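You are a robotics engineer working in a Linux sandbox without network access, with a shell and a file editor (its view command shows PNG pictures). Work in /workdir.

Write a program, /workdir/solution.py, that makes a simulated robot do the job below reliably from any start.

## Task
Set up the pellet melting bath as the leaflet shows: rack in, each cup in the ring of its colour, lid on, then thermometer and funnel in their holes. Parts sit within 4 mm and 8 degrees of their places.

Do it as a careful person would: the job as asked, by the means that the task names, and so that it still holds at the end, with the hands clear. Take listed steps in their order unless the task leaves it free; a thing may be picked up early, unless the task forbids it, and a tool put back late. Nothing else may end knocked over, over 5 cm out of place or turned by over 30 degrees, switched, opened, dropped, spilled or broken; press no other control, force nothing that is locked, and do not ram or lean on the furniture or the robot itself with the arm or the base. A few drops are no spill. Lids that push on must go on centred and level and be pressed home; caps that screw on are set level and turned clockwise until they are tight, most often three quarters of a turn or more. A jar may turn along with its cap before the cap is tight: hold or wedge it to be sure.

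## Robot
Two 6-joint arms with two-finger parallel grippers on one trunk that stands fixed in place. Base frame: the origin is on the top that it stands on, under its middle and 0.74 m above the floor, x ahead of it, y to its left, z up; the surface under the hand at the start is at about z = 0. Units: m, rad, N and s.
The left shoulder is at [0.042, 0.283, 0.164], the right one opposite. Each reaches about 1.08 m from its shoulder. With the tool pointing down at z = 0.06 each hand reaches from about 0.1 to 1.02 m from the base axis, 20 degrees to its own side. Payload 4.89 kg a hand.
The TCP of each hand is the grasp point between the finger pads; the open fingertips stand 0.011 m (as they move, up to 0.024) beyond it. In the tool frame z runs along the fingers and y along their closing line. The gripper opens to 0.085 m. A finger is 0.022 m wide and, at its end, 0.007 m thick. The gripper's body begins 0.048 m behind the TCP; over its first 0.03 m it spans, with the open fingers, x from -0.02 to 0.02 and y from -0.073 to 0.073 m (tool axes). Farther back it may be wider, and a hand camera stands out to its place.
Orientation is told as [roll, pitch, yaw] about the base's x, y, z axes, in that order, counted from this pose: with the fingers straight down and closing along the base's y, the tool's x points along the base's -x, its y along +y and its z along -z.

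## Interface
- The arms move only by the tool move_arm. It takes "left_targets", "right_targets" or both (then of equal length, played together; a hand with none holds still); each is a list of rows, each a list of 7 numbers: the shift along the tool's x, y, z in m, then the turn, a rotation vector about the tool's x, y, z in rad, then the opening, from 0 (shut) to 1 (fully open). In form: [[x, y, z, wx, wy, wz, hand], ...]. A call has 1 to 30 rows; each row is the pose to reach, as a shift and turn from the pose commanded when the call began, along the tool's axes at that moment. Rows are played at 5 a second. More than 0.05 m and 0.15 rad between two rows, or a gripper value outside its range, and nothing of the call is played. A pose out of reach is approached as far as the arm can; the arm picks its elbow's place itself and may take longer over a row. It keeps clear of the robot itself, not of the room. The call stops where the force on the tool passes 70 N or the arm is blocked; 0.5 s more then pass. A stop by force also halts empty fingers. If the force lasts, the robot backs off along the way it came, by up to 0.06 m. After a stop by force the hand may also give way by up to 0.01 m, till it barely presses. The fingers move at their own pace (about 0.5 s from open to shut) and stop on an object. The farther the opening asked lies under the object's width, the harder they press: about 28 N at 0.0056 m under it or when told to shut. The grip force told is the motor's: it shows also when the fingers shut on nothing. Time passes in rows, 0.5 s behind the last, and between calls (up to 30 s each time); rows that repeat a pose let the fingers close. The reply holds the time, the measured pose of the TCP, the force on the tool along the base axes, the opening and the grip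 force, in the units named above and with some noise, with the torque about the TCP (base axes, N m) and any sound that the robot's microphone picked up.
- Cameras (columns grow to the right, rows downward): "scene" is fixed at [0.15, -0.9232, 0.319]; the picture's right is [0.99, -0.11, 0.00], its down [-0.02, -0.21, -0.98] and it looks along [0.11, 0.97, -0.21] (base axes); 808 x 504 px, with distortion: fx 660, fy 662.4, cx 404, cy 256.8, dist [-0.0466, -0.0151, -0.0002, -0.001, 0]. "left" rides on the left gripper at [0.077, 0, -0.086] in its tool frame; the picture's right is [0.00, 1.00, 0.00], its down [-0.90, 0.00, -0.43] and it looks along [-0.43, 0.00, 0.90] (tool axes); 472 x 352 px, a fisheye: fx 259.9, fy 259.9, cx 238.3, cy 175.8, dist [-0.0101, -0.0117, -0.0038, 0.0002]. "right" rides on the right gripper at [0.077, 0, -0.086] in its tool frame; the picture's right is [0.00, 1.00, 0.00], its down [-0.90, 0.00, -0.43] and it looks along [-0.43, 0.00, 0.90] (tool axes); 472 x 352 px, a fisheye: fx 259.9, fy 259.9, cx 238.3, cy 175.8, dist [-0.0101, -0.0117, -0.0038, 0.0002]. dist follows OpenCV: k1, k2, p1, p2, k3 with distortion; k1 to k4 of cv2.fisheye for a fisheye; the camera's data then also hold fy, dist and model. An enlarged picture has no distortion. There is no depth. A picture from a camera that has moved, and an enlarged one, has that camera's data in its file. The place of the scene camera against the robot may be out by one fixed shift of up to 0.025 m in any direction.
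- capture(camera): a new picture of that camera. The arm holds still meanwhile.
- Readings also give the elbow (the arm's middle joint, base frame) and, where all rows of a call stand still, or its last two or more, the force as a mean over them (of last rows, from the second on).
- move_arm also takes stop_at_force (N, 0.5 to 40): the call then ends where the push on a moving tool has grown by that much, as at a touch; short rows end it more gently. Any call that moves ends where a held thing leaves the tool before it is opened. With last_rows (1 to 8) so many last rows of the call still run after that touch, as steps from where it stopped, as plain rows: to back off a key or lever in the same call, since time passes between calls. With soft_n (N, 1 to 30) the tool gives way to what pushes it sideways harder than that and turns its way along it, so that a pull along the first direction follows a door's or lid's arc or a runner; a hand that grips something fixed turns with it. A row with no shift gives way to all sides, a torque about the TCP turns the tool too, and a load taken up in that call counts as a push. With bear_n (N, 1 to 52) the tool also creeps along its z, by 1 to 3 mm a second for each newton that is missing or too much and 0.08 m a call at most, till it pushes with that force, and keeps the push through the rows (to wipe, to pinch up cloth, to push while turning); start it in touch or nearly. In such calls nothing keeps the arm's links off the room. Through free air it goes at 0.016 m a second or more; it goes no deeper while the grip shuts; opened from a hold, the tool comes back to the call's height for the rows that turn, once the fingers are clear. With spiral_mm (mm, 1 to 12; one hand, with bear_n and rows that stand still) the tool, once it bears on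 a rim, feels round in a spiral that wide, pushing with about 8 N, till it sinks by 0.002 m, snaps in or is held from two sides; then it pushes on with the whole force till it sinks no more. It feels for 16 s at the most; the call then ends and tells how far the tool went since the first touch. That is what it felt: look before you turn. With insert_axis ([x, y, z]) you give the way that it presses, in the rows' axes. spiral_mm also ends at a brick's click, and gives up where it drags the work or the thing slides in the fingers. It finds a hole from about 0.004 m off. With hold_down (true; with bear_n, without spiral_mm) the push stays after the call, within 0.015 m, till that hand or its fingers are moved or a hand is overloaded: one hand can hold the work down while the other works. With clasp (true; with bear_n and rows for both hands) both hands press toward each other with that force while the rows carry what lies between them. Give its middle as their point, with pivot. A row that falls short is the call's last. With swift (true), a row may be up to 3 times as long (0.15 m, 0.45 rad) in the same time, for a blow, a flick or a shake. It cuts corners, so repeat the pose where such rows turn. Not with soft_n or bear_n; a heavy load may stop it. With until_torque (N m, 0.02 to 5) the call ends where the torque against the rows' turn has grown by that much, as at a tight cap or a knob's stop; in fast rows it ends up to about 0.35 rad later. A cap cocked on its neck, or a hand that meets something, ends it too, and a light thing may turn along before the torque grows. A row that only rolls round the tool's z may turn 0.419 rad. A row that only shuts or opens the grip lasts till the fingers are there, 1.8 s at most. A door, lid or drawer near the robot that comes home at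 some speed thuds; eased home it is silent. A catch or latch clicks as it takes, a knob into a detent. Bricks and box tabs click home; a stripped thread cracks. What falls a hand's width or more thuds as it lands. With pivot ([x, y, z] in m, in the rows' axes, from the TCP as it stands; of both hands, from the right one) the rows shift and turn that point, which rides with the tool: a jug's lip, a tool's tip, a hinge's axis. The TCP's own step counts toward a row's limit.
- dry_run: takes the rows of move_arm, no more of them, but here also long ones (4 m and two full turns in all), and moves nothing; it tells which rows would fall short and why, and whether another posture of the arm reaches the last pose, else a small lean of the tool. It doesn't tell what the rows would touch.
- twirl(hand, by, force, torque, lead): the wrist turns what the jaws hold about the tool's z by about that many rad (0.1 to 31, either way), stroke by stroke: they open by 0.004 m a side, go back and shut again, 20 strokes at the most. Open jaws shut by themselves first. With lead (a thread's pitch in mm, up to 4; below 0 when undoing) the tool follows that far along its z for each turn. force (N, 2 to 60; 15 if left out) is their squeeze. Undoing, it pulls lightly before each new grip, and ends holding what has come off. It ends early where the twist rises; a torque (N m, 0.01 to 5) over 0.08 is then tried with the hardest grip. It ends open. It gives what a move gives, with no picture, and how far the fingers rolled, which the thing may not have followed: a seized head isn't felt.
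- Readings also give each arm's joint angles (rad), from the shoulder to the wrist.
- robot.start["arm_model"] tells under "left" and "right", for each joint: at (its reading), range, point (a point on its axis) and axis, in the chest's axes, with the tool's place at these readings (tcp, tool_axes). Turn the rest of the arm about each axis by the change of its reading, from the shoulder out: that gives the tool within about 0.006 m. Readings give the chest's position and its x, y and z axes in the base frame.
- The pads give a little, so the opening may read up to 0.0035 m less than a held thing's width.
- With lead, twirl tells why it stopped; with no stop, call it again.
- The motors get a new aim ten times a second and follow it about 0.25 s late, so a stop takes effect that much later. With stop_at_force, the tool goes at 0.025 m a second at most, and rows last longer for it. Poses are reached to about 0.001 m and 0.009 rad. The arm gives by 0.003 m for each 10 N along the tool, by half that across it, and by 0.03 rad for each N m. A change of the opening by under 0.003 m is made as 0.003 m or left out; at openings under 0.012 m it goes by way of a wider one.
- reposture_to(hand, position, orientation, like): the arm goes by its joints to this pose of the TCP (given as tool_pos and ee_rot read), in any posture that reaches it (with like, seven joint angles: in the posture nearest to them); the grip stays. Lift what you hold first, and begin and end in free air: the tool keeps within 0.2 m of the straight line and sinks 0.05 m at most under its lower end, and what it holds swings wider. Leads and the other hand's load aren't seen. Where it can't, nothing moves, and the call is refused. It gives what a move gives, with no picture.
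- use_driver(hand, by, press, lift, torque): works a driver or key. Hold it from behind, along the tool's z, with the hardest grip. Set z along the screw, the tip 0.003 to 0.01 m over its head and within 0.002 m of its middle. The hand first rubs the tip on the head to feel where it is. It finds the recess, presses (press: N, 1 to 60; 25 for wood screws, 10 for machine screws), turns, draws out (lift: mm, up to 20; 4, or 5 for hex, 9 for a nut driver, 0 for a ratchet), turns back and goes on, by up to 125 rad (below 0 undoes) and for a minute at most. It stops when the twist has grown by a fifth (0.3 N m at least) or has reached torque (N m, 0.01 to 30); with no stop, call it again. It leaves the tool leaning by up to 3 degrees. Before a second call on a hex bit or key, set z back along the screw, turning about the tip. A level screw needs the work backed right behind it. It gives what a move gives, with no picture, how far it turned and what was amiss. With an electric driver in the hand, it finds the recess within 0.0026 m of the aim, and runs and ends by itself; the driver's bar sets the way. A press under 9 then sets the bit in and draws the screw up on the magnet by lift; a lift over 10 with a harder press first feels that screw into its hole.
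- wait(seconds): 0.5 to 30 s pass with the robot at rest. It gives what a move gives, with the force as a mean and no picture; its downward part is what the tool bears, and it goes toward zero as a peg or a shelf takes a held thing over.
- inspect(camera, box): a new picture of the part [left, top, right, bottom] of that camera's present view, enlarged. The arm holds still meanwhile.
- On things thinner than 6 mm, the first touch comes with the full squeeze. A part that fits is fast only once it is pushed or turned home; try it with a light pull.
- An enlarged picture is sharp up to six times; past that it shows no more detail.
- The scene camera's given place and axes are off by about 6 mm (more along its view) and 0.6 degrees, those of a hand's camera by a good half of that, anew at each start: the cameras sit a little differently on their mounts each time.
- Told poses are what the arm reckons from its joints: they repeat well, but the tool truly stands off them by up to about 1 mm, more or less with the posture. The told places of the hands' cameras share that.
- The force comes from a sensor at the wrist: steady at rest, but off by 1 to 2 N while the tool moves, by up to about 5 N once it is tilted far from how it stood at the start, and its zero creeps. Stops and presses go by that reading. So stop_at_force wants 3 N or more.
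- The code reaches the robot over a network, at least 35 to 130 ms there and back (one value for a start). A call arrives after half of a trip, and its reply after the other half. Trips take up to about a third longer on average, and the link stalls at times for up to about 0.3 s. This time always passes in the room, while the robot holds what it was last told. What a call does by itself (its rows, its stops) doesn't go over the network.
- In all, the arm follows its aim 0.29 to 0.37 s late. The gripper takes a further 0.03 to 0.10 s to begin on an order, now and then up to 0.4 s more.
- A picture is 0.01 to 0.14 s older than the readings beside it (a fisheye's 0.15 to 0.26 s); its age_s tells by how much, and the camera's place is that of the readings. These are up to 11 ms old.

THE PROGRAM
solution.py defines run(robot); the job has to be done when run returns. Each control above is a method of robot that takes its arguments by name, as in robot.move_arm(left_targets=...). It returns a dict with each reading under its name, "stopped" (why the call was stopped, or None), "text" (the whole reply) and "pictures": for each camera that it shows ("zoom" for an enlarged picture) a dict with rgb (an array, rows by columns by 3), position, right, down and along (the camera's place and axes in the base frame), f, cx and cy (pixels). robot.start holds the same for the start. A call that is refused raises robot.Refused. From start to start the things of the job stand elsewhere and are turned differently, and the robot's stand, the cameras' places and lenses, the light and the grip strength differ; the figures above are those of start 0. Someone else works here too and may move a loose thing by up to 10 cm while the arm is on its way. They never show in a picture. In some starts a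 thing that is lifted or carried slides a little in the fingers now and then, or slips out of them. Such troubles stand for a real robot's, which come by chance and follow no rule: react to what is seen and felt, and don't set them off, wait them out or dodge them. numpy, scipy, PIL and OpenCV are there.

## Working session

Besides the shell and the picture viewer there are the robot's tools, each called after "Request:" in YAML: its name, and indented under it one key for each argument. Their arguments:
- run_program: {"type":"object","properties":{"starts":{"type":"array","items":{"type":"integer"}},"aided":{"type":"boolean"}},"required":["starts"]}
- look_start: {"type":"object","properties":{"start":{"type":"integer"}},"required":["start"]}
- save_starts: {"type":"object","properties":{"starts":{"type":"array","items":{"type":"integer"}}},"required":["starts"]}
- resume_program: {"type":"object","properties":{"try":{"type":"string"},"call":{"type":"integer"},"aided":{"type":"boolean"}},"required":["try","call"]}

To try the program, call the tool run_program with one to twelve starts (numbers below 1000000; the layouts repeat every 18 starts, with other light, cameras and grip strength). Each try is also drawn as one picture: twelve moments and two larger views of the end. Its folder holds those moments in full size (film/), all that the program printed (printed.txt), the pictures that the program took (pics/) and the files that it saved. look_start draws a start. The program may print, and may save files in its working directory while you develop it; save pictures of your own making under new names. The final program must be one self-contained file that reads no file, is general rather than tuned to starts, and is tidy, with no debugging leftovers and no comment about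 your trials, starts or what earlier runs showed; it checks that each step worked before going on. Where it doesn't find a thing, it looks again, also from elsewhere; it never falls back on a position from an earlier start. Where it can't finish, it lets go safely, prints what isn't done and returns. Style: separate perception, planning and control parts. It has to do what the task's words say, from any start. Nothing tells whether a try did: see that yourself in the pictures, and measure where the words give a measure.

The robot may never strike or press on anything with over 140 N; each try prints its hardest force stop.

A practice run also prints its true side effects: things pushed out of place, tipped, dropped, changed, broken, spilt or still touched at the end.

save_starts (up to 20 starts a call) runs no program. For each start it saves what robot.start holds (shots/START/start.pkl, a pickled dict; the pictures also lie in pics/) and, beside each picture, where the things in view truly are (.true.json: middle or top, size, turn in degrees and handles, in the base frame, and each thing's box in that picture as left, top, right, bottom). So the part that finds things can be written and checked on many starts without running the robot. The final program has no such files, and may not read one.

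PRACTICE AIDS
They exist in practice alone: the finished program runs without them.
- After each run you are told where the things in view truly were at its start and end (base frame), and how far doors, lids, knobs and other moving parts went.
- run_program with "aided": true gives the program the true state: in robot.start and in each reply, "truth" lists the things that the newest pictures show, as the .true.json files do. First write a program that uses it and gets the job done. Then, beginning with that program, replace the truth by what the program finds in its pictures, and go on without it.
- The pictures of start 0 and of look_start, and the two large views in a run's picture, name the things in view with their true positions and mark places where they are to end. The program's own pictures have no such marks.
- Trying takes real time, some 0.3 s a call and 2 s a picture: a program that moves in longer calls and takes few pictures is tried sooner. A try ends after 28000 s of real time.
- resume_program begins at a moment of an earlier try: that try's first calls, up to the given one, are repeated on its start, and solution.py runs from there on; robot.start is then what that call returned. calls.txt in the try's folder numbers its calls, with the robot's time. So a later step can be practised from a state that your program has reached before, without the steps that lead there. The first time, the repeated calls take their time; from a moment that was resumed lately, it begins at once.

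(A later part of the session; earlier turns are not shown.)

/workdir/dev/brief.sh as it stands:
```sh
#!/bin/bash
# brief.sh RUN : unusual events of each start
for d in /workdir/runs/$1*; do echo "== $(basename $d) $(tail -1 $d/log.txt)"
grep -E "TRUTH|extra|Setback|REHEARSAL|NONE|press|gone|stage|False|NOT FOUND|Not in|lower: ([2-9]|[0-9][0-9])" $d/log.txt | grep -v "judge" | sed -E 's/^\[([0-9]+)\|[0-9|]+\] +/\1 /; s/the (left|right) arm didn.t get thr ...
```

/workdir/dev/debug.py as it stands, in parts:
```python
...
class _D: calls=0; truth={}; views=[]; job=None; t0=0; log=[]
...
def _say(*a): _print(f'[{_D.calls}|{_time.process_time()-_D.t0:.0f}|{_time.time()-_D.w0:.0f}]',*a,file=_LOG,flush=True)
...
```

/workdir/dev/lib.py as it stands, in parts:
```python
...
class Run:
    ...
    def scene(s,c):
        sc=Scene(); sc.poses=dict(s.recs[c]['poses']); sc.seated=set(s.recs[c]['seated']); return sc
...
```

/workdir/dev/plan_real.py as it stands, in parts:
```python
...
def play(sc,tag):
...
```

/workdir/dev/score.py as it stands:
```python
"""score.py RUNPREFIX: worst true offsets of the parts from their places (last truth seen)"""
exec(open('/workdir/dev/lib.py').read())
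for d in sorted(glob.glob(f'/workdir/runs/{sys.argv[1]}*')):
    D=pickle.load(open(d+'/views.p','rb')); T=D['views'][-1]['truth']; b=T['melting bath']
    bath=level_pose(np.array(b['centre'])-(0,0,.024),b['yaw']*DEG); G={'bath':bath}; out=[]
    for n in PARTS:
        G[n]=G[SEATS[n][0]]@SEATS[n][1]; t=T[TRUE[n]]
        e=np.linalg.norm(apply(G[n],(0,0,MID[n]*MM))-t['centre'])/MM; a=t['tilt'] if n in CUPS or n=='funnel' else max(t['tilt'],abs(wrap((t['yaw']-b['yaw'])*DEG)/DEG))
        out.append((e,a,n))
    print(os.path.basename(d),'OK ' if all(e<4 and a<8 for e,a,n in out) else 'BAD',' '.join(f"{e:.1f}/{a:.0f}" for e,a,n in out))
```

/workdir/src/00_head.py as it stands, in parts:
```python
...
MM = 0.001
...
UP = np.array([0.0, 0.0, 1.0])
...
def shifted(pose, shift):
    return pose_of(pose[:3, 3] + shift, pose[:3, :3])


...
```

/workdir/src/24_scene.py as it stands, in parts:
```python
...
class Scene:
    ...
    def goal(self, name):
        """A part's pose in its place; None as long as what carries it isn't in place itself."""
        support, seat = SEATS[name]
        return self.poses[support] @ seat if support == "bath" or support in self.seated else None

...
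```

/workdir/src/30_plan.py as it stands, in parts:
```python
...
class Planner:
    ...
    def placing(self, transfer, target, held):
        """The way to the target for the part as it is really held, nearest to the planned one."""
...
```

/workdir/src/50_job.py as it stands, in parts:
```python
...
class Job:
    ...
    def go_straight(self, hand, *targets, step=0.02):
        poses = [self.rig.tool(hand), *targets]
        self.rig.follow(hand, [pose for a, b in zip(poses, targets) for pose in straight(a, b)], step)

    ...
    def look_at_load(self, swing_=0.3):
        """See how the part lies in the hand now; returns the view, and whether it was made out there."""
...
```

Request:
run_program:
  starts: [124,125,126,127,128,129,130,131,132,133,134,135]
  aided: true

```text
start 124: the program ran to its end; ended at 479 s after 301 calls; force stops 0; side effects: none; picture: runs/025_start124/film.png
truly, at the start (base frame, m): cup rack middle [0.398, 0.202, 0.039], turned 158.0 degrees; white pellet cup middle [0.205, -0.383, 0.039], turned -4.0 degrees; brown pellet cup middle [0.455, -0.217, 0.03], turned 89.0 degrees; yellow pellet cup middle [0.235, -0.15, 0.039], turned 0.0 degrees; black pellet cup middle [0.206, -0.074, 0.039], turned 91.0 degrees; bath lid middle [0.346, -0.35, 0.042], turned -90.0 degrees; dial thermometer middle [0.211, 0.198, 0.02], turned -179.0 degrees; filling funnel middle [0.238, 0.1, 0.068], turned -90.0 degrees; bath leaflet middle [0.604, -0.123, 0.133], turned -90.0 degrees; melting bath middle [0.346, -0.105, 0.033], turned -90.0 degrees; red-jointed horn segment middle [0.413, -0.531, 0.026], turned -109.0 degrees
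truly, at the end (base frame, m): cup rack middle [0.346, -0.105, 0.05], turned -90.0 degrees; white pellet cup middle [0.32, -0.07, 0.046], turned 101.0 degrees; brown pellet cup middle [0.32, -0.141, 0.046], turned 104.0 degrees; yellow pellet cup middle [0.373, -0.069, 0.046], turned -1.0 degrees; black pellet cup middle [0.374, -0.142, 0.046], turned 61.0 degrees; bath lid middle [0.346, -0.105, 0.083], turned -90.0 degrees; dial thermometer middle [0.346, -0.03, 0.076], turned -90.0 degrees; filling funnel middle [0.345, -0.181, 0.082], turned -135.0 degrees; red-jointed horn segment middle [0.413, -0.531, 0.026], turned -109.0 degrees; red-jointed horn segment middle [0.324, -0.569, 0.027], turned -62.0 degrees
The bath is set up.

start 125: the program ran to its end; ended at 466 s after 295 calls; force stops 0; side effects: none; picture: runs/025_start125/film.png
truly, at the start (base frame, m): cup rack middle [0.388, 0.134, 0.039], turned -176.0 degrees; white pellet cup middle [0.235, -0.34, 0.039], turned -90.0 degrees; brown pellet cup middle [0.278, 0.033, 0.039], turned -65.0 degrees; yellow pellet cup middle [0.223, -0.248, 0.039], turned -170.0 degrees; black pellet cup middle [0.222, -0.131, 0.039], turned 47.0 degrees; bath lid middle [0.346, -0.35, 0.042], turned -90.0 degrees; dial thermometer middle [0.324, 0.229, 0.015], turned 166.0 degrees; filling funnel middle [0.238, 0.1, 0.068], turned -90.0 degrees; bath leaflet middle [0.566, -0.178, 0.133], turned -99.0 degrees; melting bath middle [0.346, -0.105, 0.033], turned -90.0 degrees; bath board middle [0.31, -0.105, 0.04], turned -90.0 degrees
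truly, at the end (base frame, m): bath lid middle [0.347, -0.105, 0.083], turned -90.0 degrees; dial thermometer middle [0.347, -0.028, 0.076], turned -90.0 degrees; filling funnel middle [0.346, -0.181, 0.082], turned -135.0 degrees; bath leaflet middle [0.566, -0.178, 0.133], turned -99.0 degrees; red-jointed horn segment middle [0.413, -0.531, 0.026], turned -109.0 degrees; red-jointed horn segment middle [0.324, -0.569, 0.027], turned -62.0 degrees
The bath is set up.

start 126: the program ran to its end; ended at 546 s after 328 calls; force stops 0; side effects: none; picture: runs/025_start126/film.png
truly, at the start (base frame, m): cup rack middle [0.377, 0.183, 0.039], turned 81.0 degrees; white pellet cup middle [0.248, -0.119, 0.039], turned -87.0 degrees; brown pellet cup middle [0.212, -0.03, 0.039], turned -112.0 degrees; yellow pellet cup middle [0.212, -0.411, 0.039], turned -97.0 degrees; black pellet cup middle [0.205, -0.247, 0.039], turned 36.0 degrees; bath lid middle [0.346, -0.35, 0.042], turned -90.0 degrees; dial thermometer middle [0.25, 0.227, 0.015], turned 4.0 degrees; filling funnel middle [0.238, 0.1, 0.068], turned -90.0 degrees; bath leaflet middle [0.587, -0.149, 0.133], turned -83.0 degrees; red-jointed horn segment middle [0.413, -0.53, 0.026], turned -109.0 degrees; melting bath middle [0.346, -0.105, 0.033], turned -90.0 degrees
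truly, at the end (base frame, m): bath lid middle [0.347, -0.105, 0.083], turned -90.0 degrees; dial thermometer middle [0.345, -0.028, 0.076], turned -90.0 degrees; filling funnel middle [0.346, -0.18, 0.082], turned -135.0 degrees; red-jointed horn segment middle [0.413, -0.53, 0.026], turned -109.0 degrees; bath leaflet middle [0.587, -0.149, 0.133], turned -83.0 degrees; red-jointed horn segment middle [0.325, -0.569, 0.027], turned -62.0 degrees
The bath is set up.

start 127: the program ran to its end; ended at 535 s after 322 calls; force stops 0; side effects: none; picture: runs/025_start127/film.png
truly, at the start (base frame, m): cup rack middle [0.395, 0.24, 0.043], turned -105.0 degrees; white pellet cup middle [0.226, -0.196, 0.039], turned 68.0 degrees; brown pellet cup middle [0.217, 0.066, 0.039], turned 21.0 degrees; yellow pellet cup middle [0.453, -0.018, 0.03], turned 28.0 degrees; black pellet cup middle [0.229, -0.276, 0.039], turned 11.0 degrees; bath lid middle [0.371, -0.216, 0.042], turned -178.0 degrees; dial thermometer middle [0.207, 0.317, 0.015], turned -180.0 degrees; filling funnel middle [0.238, 0.2, 0.068], turned -90.0 degrees; bath leaflet middle [0.601, 0.053, 0.133], turned -90.0 degrees; melting bath middle [0.346, -0.005, 0.033], turned -90.0 degrees; red-jointed horn segment middle [0.413, -0.431, 0.026], turned -109.0 degrees; bath board middle [0.31, -0.005, 0.04], turned -90.0 degrees
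truly, at the end (base frame, m): bath lid middle [0.347, -0.005, 0.083], turned -90.0 degrees; dial thermometer middle [0.348, 0.071, 0.076], turned -90.0 degrees; filling funnel middle [0.346, -0.081, 0.082], turned -120.0 degrees; red-jointed horn segment middle [0.413, -0.431, 0.026], turned -109.0 degrees; red-jointed horn segment middle [0.324, -0.469, 0.027], turned -62.0 degrees; red-jointed horn segment middle [0.415, -0.52, 0.027], turned -81.0 degrees; red-jointed horn tip middle [0.333, -0.567, 0.036], turned -125.0 degrees; red-jointed horn segment middle [0.245, -0.496, 0.026], turned -104.0 degrees
The bath is set up.

start 128: the program ran to its end; ended at 508 s after 337 calls; force stops 0; side effects: none; picture: runs/025_start128/film.png
truly, at the start (base frame, m): cup rack middle [0.393, 0.163, 0.039], turned 94.0 degrees; white pellet cup middle [0.242, -0.428, 0.039], turned 86.0 degrees; brown pellet cup middle [0.203, -0.176, 0.039], turned 43.0 degrees; yellow pellet cup middle [0.211, -0.254, 0.039], turned 103.0 degrees; black pellet cup middle [0.452, -0.165, 0.03], turned 97.0 degrees; bath lid middle [0.346, -0.35, 0.042], turned -90.0 degrees; dial thermometer middle [0.202, 0.224, 0.015], turned 170.0 degrees; filling funnel middle [0.238, 0.1, 0.068], turned -90.0 degrees; bath leaflet middle [0.599, -0.113, 0.133], turned -92.0 degrees; melting bath middle [0.346, -0.105, 0.033], turned -90.0 degrees; red-jointed horn segment middle [0.413, -0.531, 0.026], turned -109.0 degrees
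truly, at the end (base frame, m): cup rack middle [0.347, -0.105, 0.05], turned -90.0 degrees; white pellet cup middle [0.319, -0.069, 0.046], turned 71.0 degrees; brown pellet cup middle [0.32, -0.141, 0.046], turned 43.0 degrees; yellow pellet cup middle [0.374, -0.069, 0.046], turned 163.0 degrees; black pellet cup middle [0.375, -0.141, 0.046], turned 97.0 degrees; bath lid middle [0.346, -0.105, 0.083], turned -90.0 degrees; dial thermometer middle [0.345, -0.029, 0.076], turned -90.0 degrees; filling funnel middle [0.346, -0.181, 0.082], turned -136.0 degrees; red-jointed horn segment middle [0.413, -0.531, 0.026], turned -109.0 degrees; red-jointed horn segment middle [0.324, -0.569, 0.027], turned -62.0 degrees
Setback: the left arm didn't get through: stopped in row 8 (left hand): the held thing left the tool; the comm
The bath is set up.

start 129: the program ran to its end; ended at 485 s after 314 calls; force stops 0; side effects: none; picture: runs/025_start129/film.png
truly, at the start (base frame, m): cup rack middle [0.35, 0.13, 0.043], turned -90.0 degrees; white pellet cup middle [0.233, -0.438, 0.039], turned 108.0 degrees; brown pellet cup middle [0.206, -0.022, 0.039], turned 81.0 degrees; yellow pellet cup middle [0.211, -0.097, 0.039], turned -117.0 degrees; black pellet cup middle [0.23, -0.305, 0.039], turned 53.0 degrees; bath lid middle [0.346, -0.35, 0.042], turned -90.0 degrees; dial thermometer middle [0.285, 0.247, 0.016], turned -66.0 degrees; filling funnel middle [0.238, 0.1, 0.068], turned -90.0 degrees; bath leaflet middle [0.534, -0.091, 0.133], turned -91.0 degrees; melting bath middle [0.346, -0.105, 0.033], turned -90.0 degrees; bath board middle [0.31, -0.105, 0.04], turned -90.0 degrees
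truly, at the end (base frame, m): bath lid middle [0.347, -0.105, 0.083], turned -90.0 degrees; dial thermometer middle [0.349, -0.029, 0.076], turned -92.0 degrees; filling funnel middle [0.347, -0.182, 0.082], turned -135.0 degrees; red-jointed horn segment middle [0.413, -0.531, 0.026], turned -109.0 degrees; red-jointed horn segment middle [0.324, -0.569, 0.027], turned -62.0 degrees
The bath is set up.

start 130: the program ran to its end; ended at 497 s after 301 calls; force stops 0; side effects: none; picture: runs/025_start130/film.png
truly, at the start (base frame, m): cup rack middle [0.324, 0.227, 0.039], turned -17.0 degrees; white pellet cup middle [0.175, -0.38, 0.039], turned 31.0 degrees; brown pellet cup middle [0.159, 0.003, 0.039], turned 89.0 degrees; yellow pellet cup middle [0.154, -0.251, 0.039], turned 16.0 degrees; black pellet cup middle [0.173, -0.314, 0.039], turned 44.0 degrees; bath lid middle [0.296, -0.35, 0.042], turned -90.0 degrees; dial thermometer middle [0.188, 0.195, 0.062], turned -90.0 degrees; filling funnel middle [0.188, 0.1, 0.068], turned -90.0 degrees; bath leaflet middle [0.503, -0.203, 0.133], turned -92.0 degrees; melting bath middle [0.296, -0.105, 0.033], turned -90.0 degrees; bath board middle [0.26, -0.105, 0.04], turned -90.0 degrees
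truly, at the end (base frame, m): bath lid middle [0.296, -0.105, 0.083], turned -90.0 degrees; dial thermometer middle [0.297, -0.028, 0.076], turned -90.0 degrees; filling funnel middle [0.297, -0.181, 0.082], turned -135.0 degrees; bath leaflet middle [0.503, -0.203, 0.133], turned -92.0 degrees; red-jointed horn segment middle [0.363, -0.531, 0.026], turned -109.0 degrees
The bath is set up.

start 131: the program ran to its end; ended at 622 s after 372 calls; force stops 0; side effects: none; picture: runs/025_start131/film.png
truly, at the start (base frame, m): cup rack middle [0.378, 0.182, 0.039], turned 49.0 degrees; white pellet cup middle [0.217, -0.4, 0.039], turned -85.0 degrees; brown pellet cup middle [0.234, -0.092, 0.039], turned -15.0 degrees; yellow pellet cup middle [0.223, -0.253, 0.039], turned 48.0 degrees; black pellet cup middle [0.235, -0.19, 0.039], turned -90.0 degrees; bath lid middle [0.346, -0.35, 0.042], turned -90.0 degrees; dial thermometer middle [0.208, 0.229, 0.015], turned -166.0 degrees; filling funnel middle [0.238, 0.1, 0.068], turned -90.0 degrees; bath leaflet middle [0.616, -0.154, 0.133], turned -91.0 degrees; melting bath middle [0.346, -0.105, 0.033], turned -90.0 degrees
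truly, at the end (base frame, m): bath lid middle [0.346, -0.105, 0.083], turned -90.0 degrees; dial thermometer middle [0.347, -0.03, 0.076], turned -90.0 degrees; filling funnel middle [0.346, -0.18, 0.082], turned -136.0 degrees; red-jointed horn segment middle [0.413, -0.531, 0.026], turned -109.0 degrees; red-jointed horn segment middle [0.324, -0.569, 0.027], turned -62.0 degrees
Setback: the yellow cup isn't where it should be
The bath is set up.

start 132: the program ran to its end; ended at 505 s after 311 calls; force stops 0; side effects: none; picture: runs/025_start132/film.png
truly, at the start (base frame, m): cup rack middle [0.35, 0.18, 0.043], turned -90.0 degrees; white pellet cup middle [0.204, -0.376, 0.039], turned 116.0 degrees; brown pellet cup middle [0.202, -0.002, 0.039], turned -102.0 degrees; yellow pellet cup middle [0.235, -0.215, 0.039], turned -90.0 degrees; black pellet cup middle [0.224, -0.109, 0.039], turned 103.0 degrees; bath lid middle [0.346, -0.3, 0.042], turned -90.0 degrees; dial thermometer middle [0.286, 0.312, 0.015], turned -59.0 degrees; filling funnel middle [0.238, 0.15, 0.068], turned -90.0 degrees; bath leaflet middle [0.545, -0.135, 0.133], turned -92.0 degrees; melting bath middle [0.346, -0.055, 0.033], turned -90.0 degrees; bath board middle [0.31, -0.055, 0.04], turned -90.0 degrees
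truly, at the end (base frame, m): bath lid middle [0.346, -0.055, 0.083], turned -91.0 degrees; dial thermometer middle [0.348, 0.021, 0.076], turned -89.0 degrees; filling funnel middle [0.345, -0.13, 0.082], turned -106.0 degrees; red-jointed horn segment middle [0.413, -0.481, 0.026], turned -109.0 degrees; red-jointed horn segment middle [0.324, -0.519, 0.027], turned -62.0 degrees; bath leaflet middle [0.545, -0.135, 0.133], turned -92.0 degrees; red-jointed horn segment middle [0.415, -0.57, 0.027], turned -81.0 degrees
The bath is set up.

start 133: the program ran to its end; ended at 679 s after 420 calls; force stops 0; side effects: none; picture: runs/025_start133/film.png
truly, at the start (base frame, m): cup rack middle [0.379, 0.019, 0.043], turned -54.0 degrees; white pellet cup middle [0.215, -0.389, 0.039], turned -36.0 degrees; brown pellet cup middle [0.215, -0.085, 0.039], turned -168.0 degrees; yellow pellet cup middle [0.219, -0.194, 0.039], turned -62.0 degrees; black pellet cup middle [0.159, -0.279, 0.019], turned 90.0 degrees; bath lid middle [0.346, -0.45, 0.042], turned -90.0 degrees; dial thermometer middle [0.199, 0.137, 0.015], turned 135.0 degrees; filling funnel middle [0.238, 0.0, 0.068], turned -90.0 degrees; red-jointed horn tip middle [0.333, -0.767, 0.036], turned -125.0 degrees; red-jointed horn segment middle [0.325, -0.669, 0.027], turned -62.0 degrees; red-jointed horn segment middle [0.415, -0.72, 0.027], turned -81.0 degrees; red-jointed horn segment middle [0.413, -0.63, 0.026], turned -109.0 degrees; red-jointed horn segment middle [0.245, -0.696, 0.026], turned -104.0 degrees; red-jointed horn segment middle [0.411, -0.806, 0.026], turned -64.0 degrees; red-jointed horn segment middle [0.245, -0.786, 0.027], turned -71.0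 degrees; skull cap middle [0.31, -0.96, 0.037], turned -90.0 degrees
truly, at the end (base frame, m): bath lid middle [0.346, -0.205, 0.083], turned -90.0 degrees; dial thermometer middle [0.347, -0.129, 0.076], turned -90.0 degrees; filling funnel middle [0.345, -0.281, 0.082], turned -135.0 degrees; bath leaflet middle [0.591, -0.21, 0.133], turned -90.0 degrees; melting bath middle [0.346, -0.205, 0.033], turned -90.0 degrees
Setback: the yellow cup isn't where it should be
The bath is set up.

start 134: the program ran to its end; ended at 539 s after 325 calls; force stops 0; side effects: none; picture: runs/025_start134/film.png
truly, at the start (base frame, m): cup rack middle [0.339, 0.114, 0.039], turned 0.0 degrees; white pellet cup middle [0.155, -0.337, 0.039], turned 6.0 degrees; brown pellet cup middle [0.162, 0.053, 0.039], turned -124.0 degrees; yellow pellet cup middle [0.19, -0.147, 0.039], turned 26.0 degrees; black pellet cup middle [0.18, -0.078, 0.039], turned 108.0 degrees; bath lid middle [0.296, -0.3, 0.042], turned -90.0 degrees; dial thermometer middle [0.201, 0.287, 0.017], turned 32.0 degrees; filling funnel middle [0.188, 0.15, 0.068], turned -90.0 degrees; bath leaflet middle [0.56, -0.024, 0.133], turned -91.0 degrees; melting bath middle [0.296, -0.055, 0.033], turned -90.0 degrees
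truly, at the end (base frame, m): bath lid middle [0.296, -0.056, 0.083], turned -90.0 degrees; dial thermometer middle [0.296, 0.02, 0.076], turned -90.0 degrees; filling funnel middle [0.296, -0.132, 0.082], turned -106.0 degrees; red-jointed horn segment middle [0.363, -0.481, 0.026], turned -109.0 degrees; red-jointed horn segment middle [0.274, -0.519, 0.027], turned -62.0 degrees; red-jointed horn segment middle [0.365, -0.57, 0.027], turned -81.0 degrees
The bath is set up.

start 135: the program ran to its end; ended at 609 s after 325 calls; force stops 0; side effects: none; picture: runs/025_start135/film.png
truly, at the start (base frame, m): cup rack middle [0.376, 0.181, 0.043], turned 89.0 degrees; white pellet cup middle [0.231, -0.44, 0.039], turned -26.0 degrees; brown pellet cup middle [0.203, 0.022, 0.039], turned 50.0 degrees; yellow pellet cup middle [0.207, -0.088, 0.039], turned -178.0 degrees; black pellet cup middle [0.205, -0.193, 0.039], turned -79.0 degrees; bath lid middle [0.346, -0.35, 0.042], turned -90.0 degrees; dial thermometer middle [0.169, 0.293, 0.011], turned 169.0 degrees; filling funnel middle [0.238, 0.1, 0.068], turned -90.0 degrees; bath leaflet middle [0.603, -0.012, 0.133], turned -89.0 degrees; melting bath middle [0.346, -0.105, 0.033], turned -90.0 degrees; bath board middle [0.31, -0.105, 0.04], turned -90.0 degrees
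truly, at the end (base frame, m): bath lid middle [0.347, -0.105, 0.083], turned -90.0 degrees; dial thermometer middle [0.347, -0.027, 0.076], turned -90.0 degrees; filling funnel middle [0.346, -0.18, 0.082], turned -136.0 degrees; red-jointed horn segment middle [0.413, -0.531, 0.026], turned -109.0 degrees; red-jointed horn segment middle [0.324, -0.569, 0.027], turned -62.0 degrees
The bath is set up.
```

```bash
cd /workdir && export OMP_NUM_THREADS=1 OPENBLAS_NUM_THREADS=1 && python dev/score.py 025; dev/brief.sh 025 130 16 | grep -v -E "stage|REHEARSAL"
```

```text
025_start124 OK  0.0/0 0.0/0 1.4/0 1.4/0 1.0/0 0.0/0 1.1/0 1.4/0
025_start125 OK  0.0/0 0.0/0 1.0/0 1.0/0 1.4/0 1.0/0 1.5/0 1.0/0
025_start126 OK  0.0/0 0.0/0 1.0/0 0.0/0 1.0/0 1.0/0 1.5/0 1.4/0
025_start127 OK  0.0/0 1.0/0 1.0/0 1.0/0 1.0/0 1.0/0 2.1/0 1.0/0
025_start128 OK  1.0/0 1.0/0 2.0/0 0.0/0 1.0/0 0.0/0 1.1/0 1.0/0
025_start129 OK  0.0/0 1.0/0 1.4/0 0.0/0 1.0/0 1.0/0 3.0/2 1.7/0
025_start130 OK  1.0/0 1.0/0 1.0/0 2.0/0 1.0/0 0.0/0 1.5/0 1.4/0
025_start131 OK  0.0/0 0.0/0 0.0/0 1.0/0 0.0/0 0.0/0 1.5/0 1.4/0
025_start132 OK  1.0/0 1.0/0 1.0/0 1.4/0 1.4/0 0.0/1 2.1/1 1.7/0
025_start133 OK  0.0/0 0.0/0 0.0/0 0.0/0 1.0/0 0.0/0 1.1/0 1.4/0
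025_start134 OK  0.0/0 0.0/0 0.0/0 1.0/0 1.0/0 1.0/0 1.1/0 1.4/0
025_start135 OK  0.0/0 1.0/0 0.0/0 0.0/0 1.0/0 1.0/0 2.3/0 1.4/0
== 025_start124 [301|58|723] END 479.3
== 025_start125 [295|58|710] END 466.1
== 025_start126 [328|71|808] END 546.3
== 025_start127 [322|86|798] END 535.3
== 025_start128 [337|64|750] END 508.1
73 extra {'heard': 'thud'}
73 Setback: row 8 (left hand): the held thing left the tool
== 025_start129 [314|62|727] END 484.7
== 025_start130 [301|57|741] END 496.6
72 lower: 6.6 mm left [-2.8, -0.2, -1.5] True
== 025_start131 [372|77|887] END 622.0
79 lower: 5.8 mm left [2.6, -2.8, 0.3] True
87 lower: 6.7 mm left [2.0, -1.3, -2.6] True
110 TRUTH MOVED yellow pellet cup [0.223, -0.253, 0.039] 0 -> [0.239, -0.279, 0.039] 0
111 track yellow cup False 0.06 err=[-15.8  25.9   0.1] tilt 0.0/0
111 Setback: the yellow cup isn't where it should be
== 025_start132 [311|55|729] END 504.5
72 lower: 11.3 mm left [-0.1, -0.3, -1.0] True
80 lower: 9.6 mm left [-0.7, -1.0, -1.5] True
== 025_start133 [420|107|956] END 678.6
80 lower: 13.8 mm left [-0.2, 0.0, -1.3] True
100 TRUTH MOVED yellow pellet cup [0.219, -0.194, 0.039] 0 -> [0.239, -0.266, 0.039] 0
101 track yellow cup False 0.00 err=[-20.   71.9   0.1] tilt 0.0/0
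101 Setback: the yellow cup isn't where it should be
413 lower: -4.7 mm left [0.3, 0.5, 0.2] False
== 025_start134 [325|66|787] END 538.9
== 025_start135 [325|146|945] END 609.1
```

```bash
cd /workdir && for s in 129 135 127; do echo == $s; grep -E "thermometer|needle|track lid" runs/025_start$s/log.txt | tail -13 | cut -c1-140; done; ls runs/025_start131/state* | head -30 | tr '\n' ' '; cat > dev/x_rack.py <<'E'

def _ins(self,tool,spiral):
    h=self.hand; T=lambda:_D.truth.get('cup rack',{})
    for dx,dy in ((0,0),(1.5,0),(-1.5,0),(0,1.5),(0,-1.5)):
        base=shifted(tool,(dx*MM,dy*MM,0)); self.go_straight(h,shifted(base,0.022*UP)); out=[]
        for z in range(18,-1,-2):
            self.rig.play(h,[shifted(base,z*MM*UP)]*3); r=self.rig.readings
            out.append(f"{z}:{(self.rig.tool(h)-base)[:3,3]/MM}{np.array(r[h+'_contact_force'])}")
            if r[h+'_contact_force'][2]>8: break
        _say('PROBE',dx,dy,' '.join(out).replace('  ',' '))
        self.go_straight(h,shifted(base,0.05*UP)); self.look_at_load(2)
        tool=self.planner.placing(self.transfer,self.scene.goal('rack'),self.held).tool
    raise SystemExit
Job.insert=_ins
E
```

```text
== 129
[255|56|596]  held thermometer 0.81 change [-0.3 -0.  -0.2] [ 0. -0. -0.] err=[-1.4 -1.2  0.6] tilt 0.3/0
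[262|56|616]  track thermometer True 0.77 err=[-0.3 -1.3 -0. ] tilt 0.2/0
[262|56|616]  judge thermometer True [2.4 0. ]
[268|57|625]  track thermometer True 0.95 err=[ 0.3 -0.3 -0.7] tilt 0.2/0
[268|57|626]  needle -17.0 true -18.0
[271|57|630]  track thermometer True 0.95 err=[ 0.4 -0.3 -1.1] tilt 0.2/0
[271|57|630]  judge thermometer True [3. 0.]
[274|57|633]  track thermometer True 0.92 err=[ 0.5 -0.2 -1.2] tilt 0.2/0
[282|57|657]  track thermometer True 0.95 err=[ 0.5 -0.6 -1.2] tilt 0.2/0
[282|57|657]  judge thermometer True [3.2 0. ]
[286|58|663]  track thermometer True 0.95 err=[ 0.8 -0.7 -1.2] tilt 0.2/0
[286|58|664]  needle -92.0 true -92.0
[303|61|700]  track lid True 0.84 err=[ 0.2 -0.8 -0.8] tilt 0.2/0 dyaw -0.0
== 135
[266|140|820]  held thermometer 0.72 change [ 0.4 -0.  -0.3] [-0.   0.3  0. ] err=[-0.7  1.3  1.5] tilt 0.5/0
[273|141|839]  track thermometer True 0.70 err=[ 0.3 -0.7  0.2] tilt 0.1/0
[273|141|839]  judge thermometer True [1. 0.]
[279|141|847]  track thermometer True 0.95 err=[ 0.4 -0.4 -0.2] tilt 0.1/0
[279|141|848]  needle 11.0 true 11.0
[282|141|851]  track thermometer True 0.95 err=[ 0.3  0.3 -0.3] tilt 0.1/0
[282|141|851]  judge thermometer True [1.6 0. ]
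[285|142|855]  track thermometer True 0.93 err=[ 0.1  0.4 -0.2] tilt 0.1/0
[293|142|882]  track thermometer True 0.96 err=[ 0.6 -0.4 -0.6] tilt 0.1/0
[293|142|882]  judge thermometer True [1.8 0. ]
[297|142|887]  track thermometer True 0.93 err=[ 0.7  0.4 -0.5] tilt 0.1/0
[297|142|887]  needle -89.0 true -90.0
[314|145|921]  track lid True 0.84 err=[ 0.1  0.6 -0.1] tilt 0.1/0 dyaw -0.2
== 127
[264|81|669]  held thermometer 0.82 change [ 0.3 -0.1  0.1] [ 0. -0. -0.] err=[-1.   0.9 -0.1] tilt 0.1/0
[271|81|688]  track thermometer True 0.84 err=[ 0.3  0.4 -0.8] tilt 0.1/0
[271|81|688]  judge thermometer True [2. 0.]
[275|81|693]  track thermometer True 0.91 err=[-0.2  0.7 -0.9] tilt 0.1/0
[275|82|694]  needle 49.0 true 49.0
[278|82|699]  track thermometer True 0.95 err=[-0.6  0.9 -1. ] tilt 0.1/0
[278|82|699]  judge thermometer True [1.1 0. ]
[281|82|702]  track thermometer True 0.92 err=[-0.5  1.  -1. ] tilt 0.1/0
[290|82|736]  track thermometer True 0.95 err=[-0.5  0.  -0.9] tilt 0.1/0
[290|82|736]  judge thermometer True [1.1 0. ]
[294|83|741]  track thermometer True 0.92 err=[-0.2  0.3 -0.8] tilt 0.1/0
[294|83|742]  needle -90.0 true -90.0
[311|85|772]  track lid True 0.84 err=[-0.3  0.9 -1.1] tilt 0.1/0 dyaw 0.2
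runs/025_start131/state100.p runs/025_start131/state112.p runs/025_start131/state130.p runs/025_start131/state158.p runs/025_start131/state184.p runs/025_start131/state2.p runs/025_start131/state213.p runs/025_start131/state241.p runs/025_start131/state266.p runs/025_start131/state293.p runs/025_start131/state320.p runs/025_start131/state341.p runs/025_start131/state344.p runs/025_start131/state370.p runs/025_start131/state58.p 
```

```bash
cd /workdir && wc -l src/*.py && cat src/50_job.py
```

```text
   120 src/00_head.py
   114 src/10_outline.py
   169 src/12_things.py
    31 src/13_seats.py
   139 src/14_robot.py
   317 src/20_view.py
   174 src/22_search.py
   224 src/24_scene.py
   351 src/30_plan.py
   107 src/40_control.py
   474 src/50_job.py
  2220 total


# ======================================================================================
# The job
# ======================================================================================

# Poses for wide views of the whole table, as (x, y, z, pitch, yaw); a second search uses the second set.
SURVEYS = [
    {"right": [(0.35, -0.40, 0.37, 15, 0), (0.35, -0.14, 0.37, 15, 0)],
     "left": [(0.35, 0.08, 0.37, 15, 0), (0.35, 0.34, 0.37, 15, 0)]},
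    {"right": [(0.44, -0.52, 0.39, 15, 0), (0.44, -0.27, 0.39, 18, 0), (0.3, -0.1, 0.37, 0, 0)],
     "left": [(0.44, -0.03, 0.39, 18, 0), (0.44, 0.22, 0.39, 18, 0), (0.42, 0.48, 0.39, 15, 0)]}]
# Views of the bath that show how a camera sits, as (yaw toward the other hand, pitch, distance).
CALIBRATION_VIEWS = [(0, 18, 0.25), (-90, -20, 0.26), (90, -10, 0.31)]
SEARCH_ORDER = ["lid", "rack", "funnel", "thermometer", *sorted(CUPS, key=lambda name: name == "white cup")]
MOST_STEPS = 60
DIAL_TRIES = 4


class Job:
    def __init__(self, robot):
        self.rig, self.scene = Rig(robot), Scene()
        self.planner = Planner(self.rig.arms, self.scene)
        self.hand = HANDS[0]
        self.transfer = self.held = self.aim = None
        self.calibrated = self.sure = False
        self.failed_searches, self.dial_tries = 0, DIAL_TRIES

    # ---- moving and looking

    def skin(self, hand):
        """The points of a hand and of what it holds, in its tool frame."""
        skin = hand_skin(round(max(self.rig.width(hand), self.rig.openings[hand]), 3))
        loaded = self.held is not None and hand == self.transfer.hand
        return np.vstack([skin, apply(self.held, MODELS[self.transfer.name].skin)]) if loaded else skin

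    def room(self, hand):
        carried = [] if self.held is None else [self.transfer.name]
        return self.planner.room(hand, *carried, other_joints=self.rig.joints(other_hand(hand)))

    def move(self, hand, target):
        arm, start = self.rig.arms[hand], self.rig.tool(hand)
        if arm.solve(start) is None:
            start = arm.relaxed(self.rig.joints(hand))
        for path in self.room(hand).routes(start, target, self.skin(hand)):
            if not self.rig.out_of_reach(hand, thinned(path, 24)):
                self.hand = hand
                return self.rig.follow(hand, path, 0.04 if self.held is None else 0.025)
        raise Setback(f"the {hand} hand finds no clear way")

    def park(self, hand):
        if not self.rig.is_at(hand, self.planner.parks[hand], 0.01, 5 * DEG):
            self.move(hand, self.planner.parks[hand])

    def make_way(self, hand):
        """Park the other hand; this one goes first if it is in the way of that."""
        try:
            self.park(other_hand(hand))
        except Setback:
            if self.held is not None:
                raise
            self.park(hand)
            self.park(other_hand(hand))

    def travel(self, hand, target, opening=None):
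        """Bring a hand to a pose, with the other one out of the way."""
        self.make_way(hand)
        if opening is not None:
            self.rig.openings[hand] = opening
        self.move(hand, target)

    def go_straight(self, hand, *targets, step=0.02):
        poses = [self.rig.tool(hand), *targets]
        self.rig.follow(hand, [pose for a, b in zip(poses, targets) for pose in straight(a, b)], step)

    def look_at(self, hand, name):
        return self.rig.close(hand, apply(self.scene.poses[name], MODELS[name].skin))

    def check_around(self, view, *without):
        """Make sure that the things in a wide view are still where they were."""
        gone = [name for name in self.scene.poses
                if name not in (*without, "board", "leaflet") and self.scene.is_gone(name, [view])]
        if gone:
            raise Setback(f"something has moved: {', '.join(gone)}")

    # ---- finding the things

    def wide_views(self):
        views = []
        self.planner.choose_parks()
        for hand, places in SURVEYS[self.failed_searches % len(SURVEYS)].items():
            for x, y, z, pitch, yaw in places:
                self.travel(hand, pose_of((x, y, z), tool_axes(0, pitch * DEG, yaw * DEG)), FULL_OPENING)
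                views += [self.rig.wide(hand),
                          self.rig.close(hand, np.array([(0.12, y - 0.15, 0.03), (0.48, y + 0.15, 0.03)]))]
        return views

    def calibrate_cameras(self, views):
        """Find the bath, and from closer views of it how the cameras sit and see colours."""
        own = {hand: [view for view in views if view.camera is self.rig.cameras[hand]] for hand in HANDS}
        for hand in HANDS:
            self.rig.cameras[hand].balance([view for view in own[hand] if view.fisheye])
        for view in views:
            view.develop()
        self.find_bath(Search(views))
        self.scene.poses["board"] = self.scene.poses["bath"]
        self.find_leaflet(views)
        for hand in HANDS:
            bath, side = self.scene.poses["bath"], self.planner.arms[hand].side
            for yaw, pitch, distance in CALIBRATION_VIEWS:
                self.travel(hand, self.planner.clear_view(hand, apply(bath, BATH.mark), side * yaw * DEG,
                                                          pitch * DEG, distance), FULL_OPENING)
                own[hand].append(self.look_at(hand, "bath"))
            self.scene.poses["bath"] = calibrate(self.rig.cameras[hand], own[hand], bath)
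        board = fit_pose(BOARD, self.scene.poses["bath"], views, STANDING, 8 * MM)
        self.scene.poses["board"] = levelled(BOARD, board, BOARD_TOP)
        self.scene.poses["leaflet"] = fit_pose(LEAFLET, self.scene.poses["leaflet"], views, STANDING, 8 * MM)
        self.calibrated = True

    def find_bath(self, search):
        sighting = search.bath()
        if sighting.score < 0.25:
            self.failed_searches += 1
            raise Setback("the bath isn't in sight")
        self.scene.relocate("bath", sighting.pose)

    def find_leaflet(self, views):
        behind = apply(self.scene.poses["board"], (0, 0.23, -BOARD_TOP))
        self.scene.poses["leaflet"] = search_standing("leaflet", [v for v in views if v.fisheye], behind, 150).pose

    def study(self, name):
        """Look at a part closely from two sides; True if it is there."""
        model, views = MODELS[name], []
        hand, viewpoints = self.planner.viewpoints(name)
        spot = apply(self.scene.poses[name], model.mark)
        for tool in viewpoints:
            self.travel(hand, tool, FULL_OPENING)
            reach = np.linalg.norm(model.skin - model.mark, axis=1).max()
            views.append(self.rig.close(hand, circle(spot, reach, "plain").points))
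        sighting = best_fit(name, views, spot, self.scene.obstacles(name))
        sighting = self.scene.settle(name, sighting, views)
        self.scene.poses[name] = sighting.pose
        return sighting.score > 0.42

    def find_part(self, name, search):
        seated = self.scene.in_a_seat(name, search.views)
        taken = self.scene.taken(name, self.failed_searches % 3 < 2)
        for sighting in [seated] if seated else search.part(name, self.scene.obstacles(name), taken)[:3]:
            if sighting.score > 0.2:
                near = nearest_views(search.views, apply(sighting.pose, MODELS[name].mark))
                score, self.scene.poses[name] = seated or self.scene.settle(name, sighting, near)
                if seated or score > SURE and is_level(self.scene.poses[name]) or self.study(name):
                    self.scene.judge(name)
                    return
        self.scene.forget(name)

    def survey(self):
        """Look over the whole table, and search for all that isn't where it was believed to be."""
        views = self.wide_views()
        if not self.calibrated:
            self.calibrate_cameras(views)
        search = Search(views)
        if self.scene.is_gone("bath", views):
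            self.find_bath(search)
        if self.scene.is_gone("leaflet", views):
            self.find_leaflet(views)
        for name in [name for name in PARTS if name in self.scene.poses and self.scene.is_gone(name, views)]:
            self.scene.forget(name)
        for name in SEARCH_ORDER:
            if name not in self.scene.poses:
                self.find_part(name, search)
        for name in PARTS:
            if name in self.scene.poses and name not in self.scene.seated:
                self.scene.judge(name)
        self.scene.note_clutter(search.paints)
        missing = [name for name in PARTS if name not in self.scene.poses]
        if missing:
            self.failed_searches += 1
            if self.failed_searches % 3:
                raise Setback(f"not in sight: {', '.join(missing)}")
        self.sure = True

    # ---- picking and placing

    def sight(self, hand, name):
        """Refine a part's pose from where the hand is; returns the view."""
        view = self.look_at(hand, name)
        if not self.scene.track(name, [view]):
            self.scene.forget(name)
            raise Setback(f"the {name} isn't where it should be")
        return view

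    def confirm(self, hand, name):
        """See where a part is and whether that is its place, and that nothing near it has moved."""
        view = self.sight(hand, name)
        self.scene.judge(name)
        self.check_around(view if view.fisheye else self.rig.wide(hand), name)

    def approach(self, transfer):
        """Come up to a part with open fingers, watching it; returns the way to it if it still fits."""
        name, hand = transfer.name, transfer.hand
        hold = inverse(self.scene.poses[name]) @ transfer.pick.tool
        was_seated = name in self.scene.seated
        self.travel(hand, transfer.pick.behind, transfer.pick.opening)
        self.confirm(hand, name)
        reach = self.planner.picking(transfer, hold)
        if reach is None or (name in self.scene.seated) != was_seated:
            return None
        self.go_straight(hand, reach.behind, shifted(reach.tool, -35 * MM * reach.tool[:3, 2]))
        self.sight(hand, name)
        nearer = self.planner.picking(transfer, hold)
        if nearer is None:
            self.go_straight(hand, reach.behind)
        return nearer

    def take(self, transfer):
        """Close the fingers on a part; returns the way that they took, or None if the plan no longer fits."""
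        name, hand, width = transfer.name, transfer.hand, transfer.grasp.width
        self.transfer, reach = transfer, self.approach(transfer)
        if reach is None:
            return None
        self.go_straight(hand, shifted(reach.tool, -30 * MM * reach.tool[:3, 2]))
        if self.rig.feel(hand, reach.tool, 6, 5 * MM):
            raise Setback(f"the hand met something on its way to the {name}")
        self.rig.grip(hand, width)
        if not self.rig.holds(hand, width):
            raise Setback(f"the fingers missed the {name}")
        return reach

    def pick(self, transfer):
        name, hand, reach = transfer.name, transfer.hand, self.take(transfer)
        if reach is None:
            return
        self.scene.unseat(name)
        self.held = inverse(self.rig.tool(hand)) @ self.scene.poses[name]
        swing_ = 1 if tilt_of(self.scene.poses[name]) < 5 * DEG else 4
        self.go_straight(hand, reach.above, step=0.012)
        self.look_at_load(swing_)

    def check_grip(self):
        if not self.rig.holds(self.hand, self.transfer.grasp.width):
            raise Setback(f"the {self.transfer.name} has left the hand")

    def look_at_load(self, swing_=0.3):
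        """See how the part lies in the hand now; returns the view, and whether it was made out there."""
        self.check_grip()
        name, tool = self.transfer.name, self.rig.tool(self.hand)
        self.scene.poses[name] = tool @ self.held
        view = self.look_at(self.hand, name)
        held = self.scene.track_held(name, tool, self.held, view, swing_)
        if held is not None:
            self.held, self.scene.poses[name] = held, tool @ held
        return view, held is not None

    def sight_seat(self, swing_):
        """Measure the held part and what is to carry it, with the one camera."""
        name, support = self.transfer.name, SEATS[self.transfer.name][0]
        view, seen = self.look_at_load(swing_)
        if not seen:
            raise Setback(f"the {name} can't be made out in the hand")
        if not self.scene.track(support, [view] if view.fisheye else [view, self.look_at(self.hand, support)]):
            raise Setback(f"the {support} isn't where it was")

    def line_up(self, target, height):
        """Bring the held part to a height straight above a target, looking again after each large correction."""
        for _ in range(4):
            reach = self.planner.placing(self.transfer, target, self.held)
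            entry, tool = shifted(reach.tool, height * UP), self.rig.tool(self.hand)
            near = self.rig.is_at(self.hand, entry, 1.5 * MM, 1 * DEG)
            self.go_straight(self.hand, shifted(entry, max(0.0, (tool - entry)[2, 3]) * UP), entry)
            if near:
                break
            self.look_at_load()
        return reach

    def lower(self, tool, beyond):
        """Lower the held part until it touches; returns how far above its target it is then."""
        now = self.rig.tool(self.hand)
        self.rig.feel(self.hand, shifted(now, ((tool - now)[2, 3] - beyond) * UP), 6, 2.5 * MM)
        self.check_grip()
        return (self.rig.tool(self.hand) - tool)[2, 3]

    def insert(self, tool, spiral):
        """Lower the held part into a hole; if it lands on the rim, feel for the hole within some millimetres."""
        height = self.lower(tool, 5 * MM)
        if spiral and height > ENTRIES[self.transfer.name] - 5 * MM > 5 * MM:
            self.rig.press(self.hand, 10, 3, spiral_mm=spiral)
            height = self.lower(tool, 5 * MM)
        return height

    def release(self, reach, target):
        """Let go, draw back and see where the part has come to rest."""
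        name, hand = self.transfer.name, self.transfer.hand
        self.rig.set_opening(hand, reach.opening)
        self.held, self.scene.poses[name] = None, target
        self.go_straight(hand, shifted(self.rig.tool(hand), (reach.behind - reach.tool)[:3, 3]), step=0.02)
        self.rig.set_opening(hand, FULL_OPENING)
        self.confirm(hand, name)

    def seat(self):
        """Put the held part in its place; if it lands beside it, look again and then feel for the way in."""
        name, hand = self.transfer.name, self.transfer.hand
        for attempt in range(4):
            self.travel(hand, self.planner.lookout(self.transfer, self.held))
            self.sight_seat(4 if attempt else 0.3)
            reach = self.line_up(self.scene.goal(name), ENTRIES[name] + 8 * MM)
            if self.insert(reach.tool, 4 * attempt) < (7 if MODELS[name].round else 3) * MM:
                return self.release(reach, self.scene.goal(name))
            self.go_straight(hand, shifted(self.rig.tool(hand), (reach.above - self.rig.tool(hand))[2, 3] * UP))
        raise Setback(f"the {name} doesn't go in")

    def put_down(self, target):
        """Put the held part down at a free place, or back in the holder."""
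        name = self.transfer.name
        self.travel(self.transfer.hand, self.planner.placing(self.transfer, target, self.held).above)
        self.look_at_load()
        if name in STORES and is_level(target):
            reach = self.line_up(target, ENTRIES[name] + 8 * MM)
            self.insert(reach.tool, 12)
        else:
            reach = self.line_up(target, 15 * MM)
            self.lower(reach.tool, 15 * MM)
        self.release(reach, target)

    def set_dial(self):
        """Read which way the seated thermometer's dial faces, and turn it as the leaflet shows."""
        name, poses = "thermometer", self.scene.poses
        self.dial_tries -= 1
        self.planner.choose_parks()
        reading = self.planner.twist(name, 0)
        self.travel(reading.hand, reading.pick.behind, FULL_OPENING)
        needle = needle_direction(self.sight(reading.hand, name), poses[name])
        if needle is None:
            raise Setback("the thermometer's needle can't be made out")
        angle = wrap(yaw_of(poses["lid"]) + NEEDLE - needle)
        if abs(angle) < 4 * DEG:
            self.dial_tries = 0
            return
        reach = self.take(self.planner.twist(name, angle))
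        if reach:
            stages = [turned(reach.tool, share * angle * UP, reach.tool[:3, 3]) for share in (0.5, 1)]
            self.go_straight(self.hand, *stages)
            self.release(reach, poses[name])

    def rehearse(self, transfer):
        """Ask the robot whether it can follow a transfer; returns the tool pose that is the trouble, if any."""
        hand, pick, place = transfer.hand, transfer.pick, transfer.place
        self.make_way(hand)
        path = []
        for reach, way, poses in zip((pick, place), self.planner.ways(transfer, self.rig.tool(hand)),
                                     ((pick.behind, pick.tool, pick.above), (place.above, place.tool, place.behind))):
            if way is None:
                return reach.tool
            path += thinned(way, 10) + list(poses)
            if max(self.rig.out_of_reach(hand, path), default=-1) >= len(path) - len(poses):
                return reach.tool
        return None

    def plan(self, name, goal):
        """The best next transfer of a part that the robot can follow; None if there is none."""
        for _ in range(20):
            transfer = self.planner.next_transfer(name, goal)
            trouble = None if transfer is None else self.rehearse(transfer)
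            if trouble is None:
                return transfer
            self.planner.failures[transfer.hand] += [Failure(trouble, 1.2, 0.05), Failure(trouble, 99, 0.004)]
        return None

    def advance(self, name):
        """Bring a part, or first a part that is in its way, one transfer nearer to its place."""
        if name not in self.scene.poses:
            raise Setback(f"the {name} hasn't been found")
        blockers = self.scene.blockers(name)
        transfer = self.plan(blockers[0], None) if blockers else self.plan(name, self.scene.goal(name))
        neighbour = self.scene.neighbour(name)
        transfer = transfer or neighbour and self.plan(neighbour, None)
        if transfer is None:
            self.scene.forget(name)
            self.failed_searches += 1
            raise Setback(f"there is no safe way to move the {name}")
        self.aim = transfer.pick.tool
        self.pick(transfer)
        self.aim = transfer.place.tool
        if self.held is not None and transfer.final:
            self.seat()
        elif self.held is not None:
            self.put_down(transfer.target)

    # ---- setbacks

    def set_aside(self):
        """Put down a part that is still in the hand after a setback."""
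        name = self.transfer.name
        store = [self.scene.poses["board"] @ STORES[name]] if name in STORES else []
        for target in chain((target for stages in self.planner.stages(name) for _, target in stages), store):
            try:
                self.planner.placing(self.transfer, target, self.held)
            except Setback:
                continue
            return self.put_down(target)
        raise Setback(f"there is no place to put the {name} down")

    def back_off(self):
        """Get the working hand out from between the things, with its part if it still has it."""
        hand, tool = self.hand, self.rig.tool(self.hand)
        if self.held is not None and self.rig.holds(hand, self.transfer.grasp.width):
            rise = TRAVEL_HEIGHT + 0.015 - apply(tool, self.skin(hand))[:, 2].min()
            self.rig.feel(hand, shifted(tool, max(rise, 0.01) * UP), 20, 5 * MM)
            return
        if self.held is not None:
            self.scene.forget(self.transfer.name)
            self.held = self.aim = None
        if self.rig.width(hand) > self.rig.openings[hand] + 1 * MM or self.rig.openings[hand] < 0.01:
            self.rig.set_opening(hand, self.rig.width(hand) + 12 * MM)
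        self.rig.feel(hand, self.room(hand).withdrawal(tool, self.skin(hand)), 20, 5 * MM)

    def step(self):
        """Do the next thing that is needed; False when nothing is left."""
        waiting = self.scene.waiting()
        if "thermometer" in waiting:
            self.dial_tries = DIAL_TRIES
        if self.held is not None:
            self.set_aside()
        elif not self.sure:
            self.survey()
        elif "thermometer" not in waiting and self.dial_tries:
            self.set_dial()
        elif waiting:
            self.advance(waiting[0])
        else:
            return False
        return True

    def let_go(self):
        """Lower a part that is still in the hand onto what is under it, and open."""
        tool = self.rig.tool(self.hand)
        self.rig.feel(self.hand, shifted(tool, (0.02 - tool[2, 3]) * UP), 5, 3 * MM)
        self.rig.set_opening(self.hand, self.rig.width(self.hand) + 12 * MM)
        self.held = None
        self.back_off()

    def recover(self, setback):
        """Get clear, and see to it that the next plan starts from a new look and differs from the last."""
        print(f"Setback: {setback}")
        self.sure = False
        with suppress(Setback):
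            self.back_off()
        if self.aim is not None:
            self.planner.failures[self.hand].append(Failure(self.aim, 0.8, 0.05))

    def do(self):
        for hand in HANDS:
            tool = self.rig.tool(hand)
            with suppress(Setback):
                self.go_straight(hand, shifted(tool, max(0.0, 0.42 - tool[2, 3]) * UP), step=0.04)
        for _ in range(MOST_STEPS):
            self.aim = None
            try:
                if not self.step():
                    break
            except Setback as setback:
                self.recover(setback)
        if self.held is not None:
            with suppress(Setback):
                self.let_go()
        for hand in (self.hand, other_hand(self.hand)):
            with suppress(Setback):
                self.park(hand)
        waiting = self.scene.waiting()
        print(f"Not in place: {', '.join(waiting)}" if waiting else "The bath is set up.")


def run(robot):
    Job(robot).do()
```

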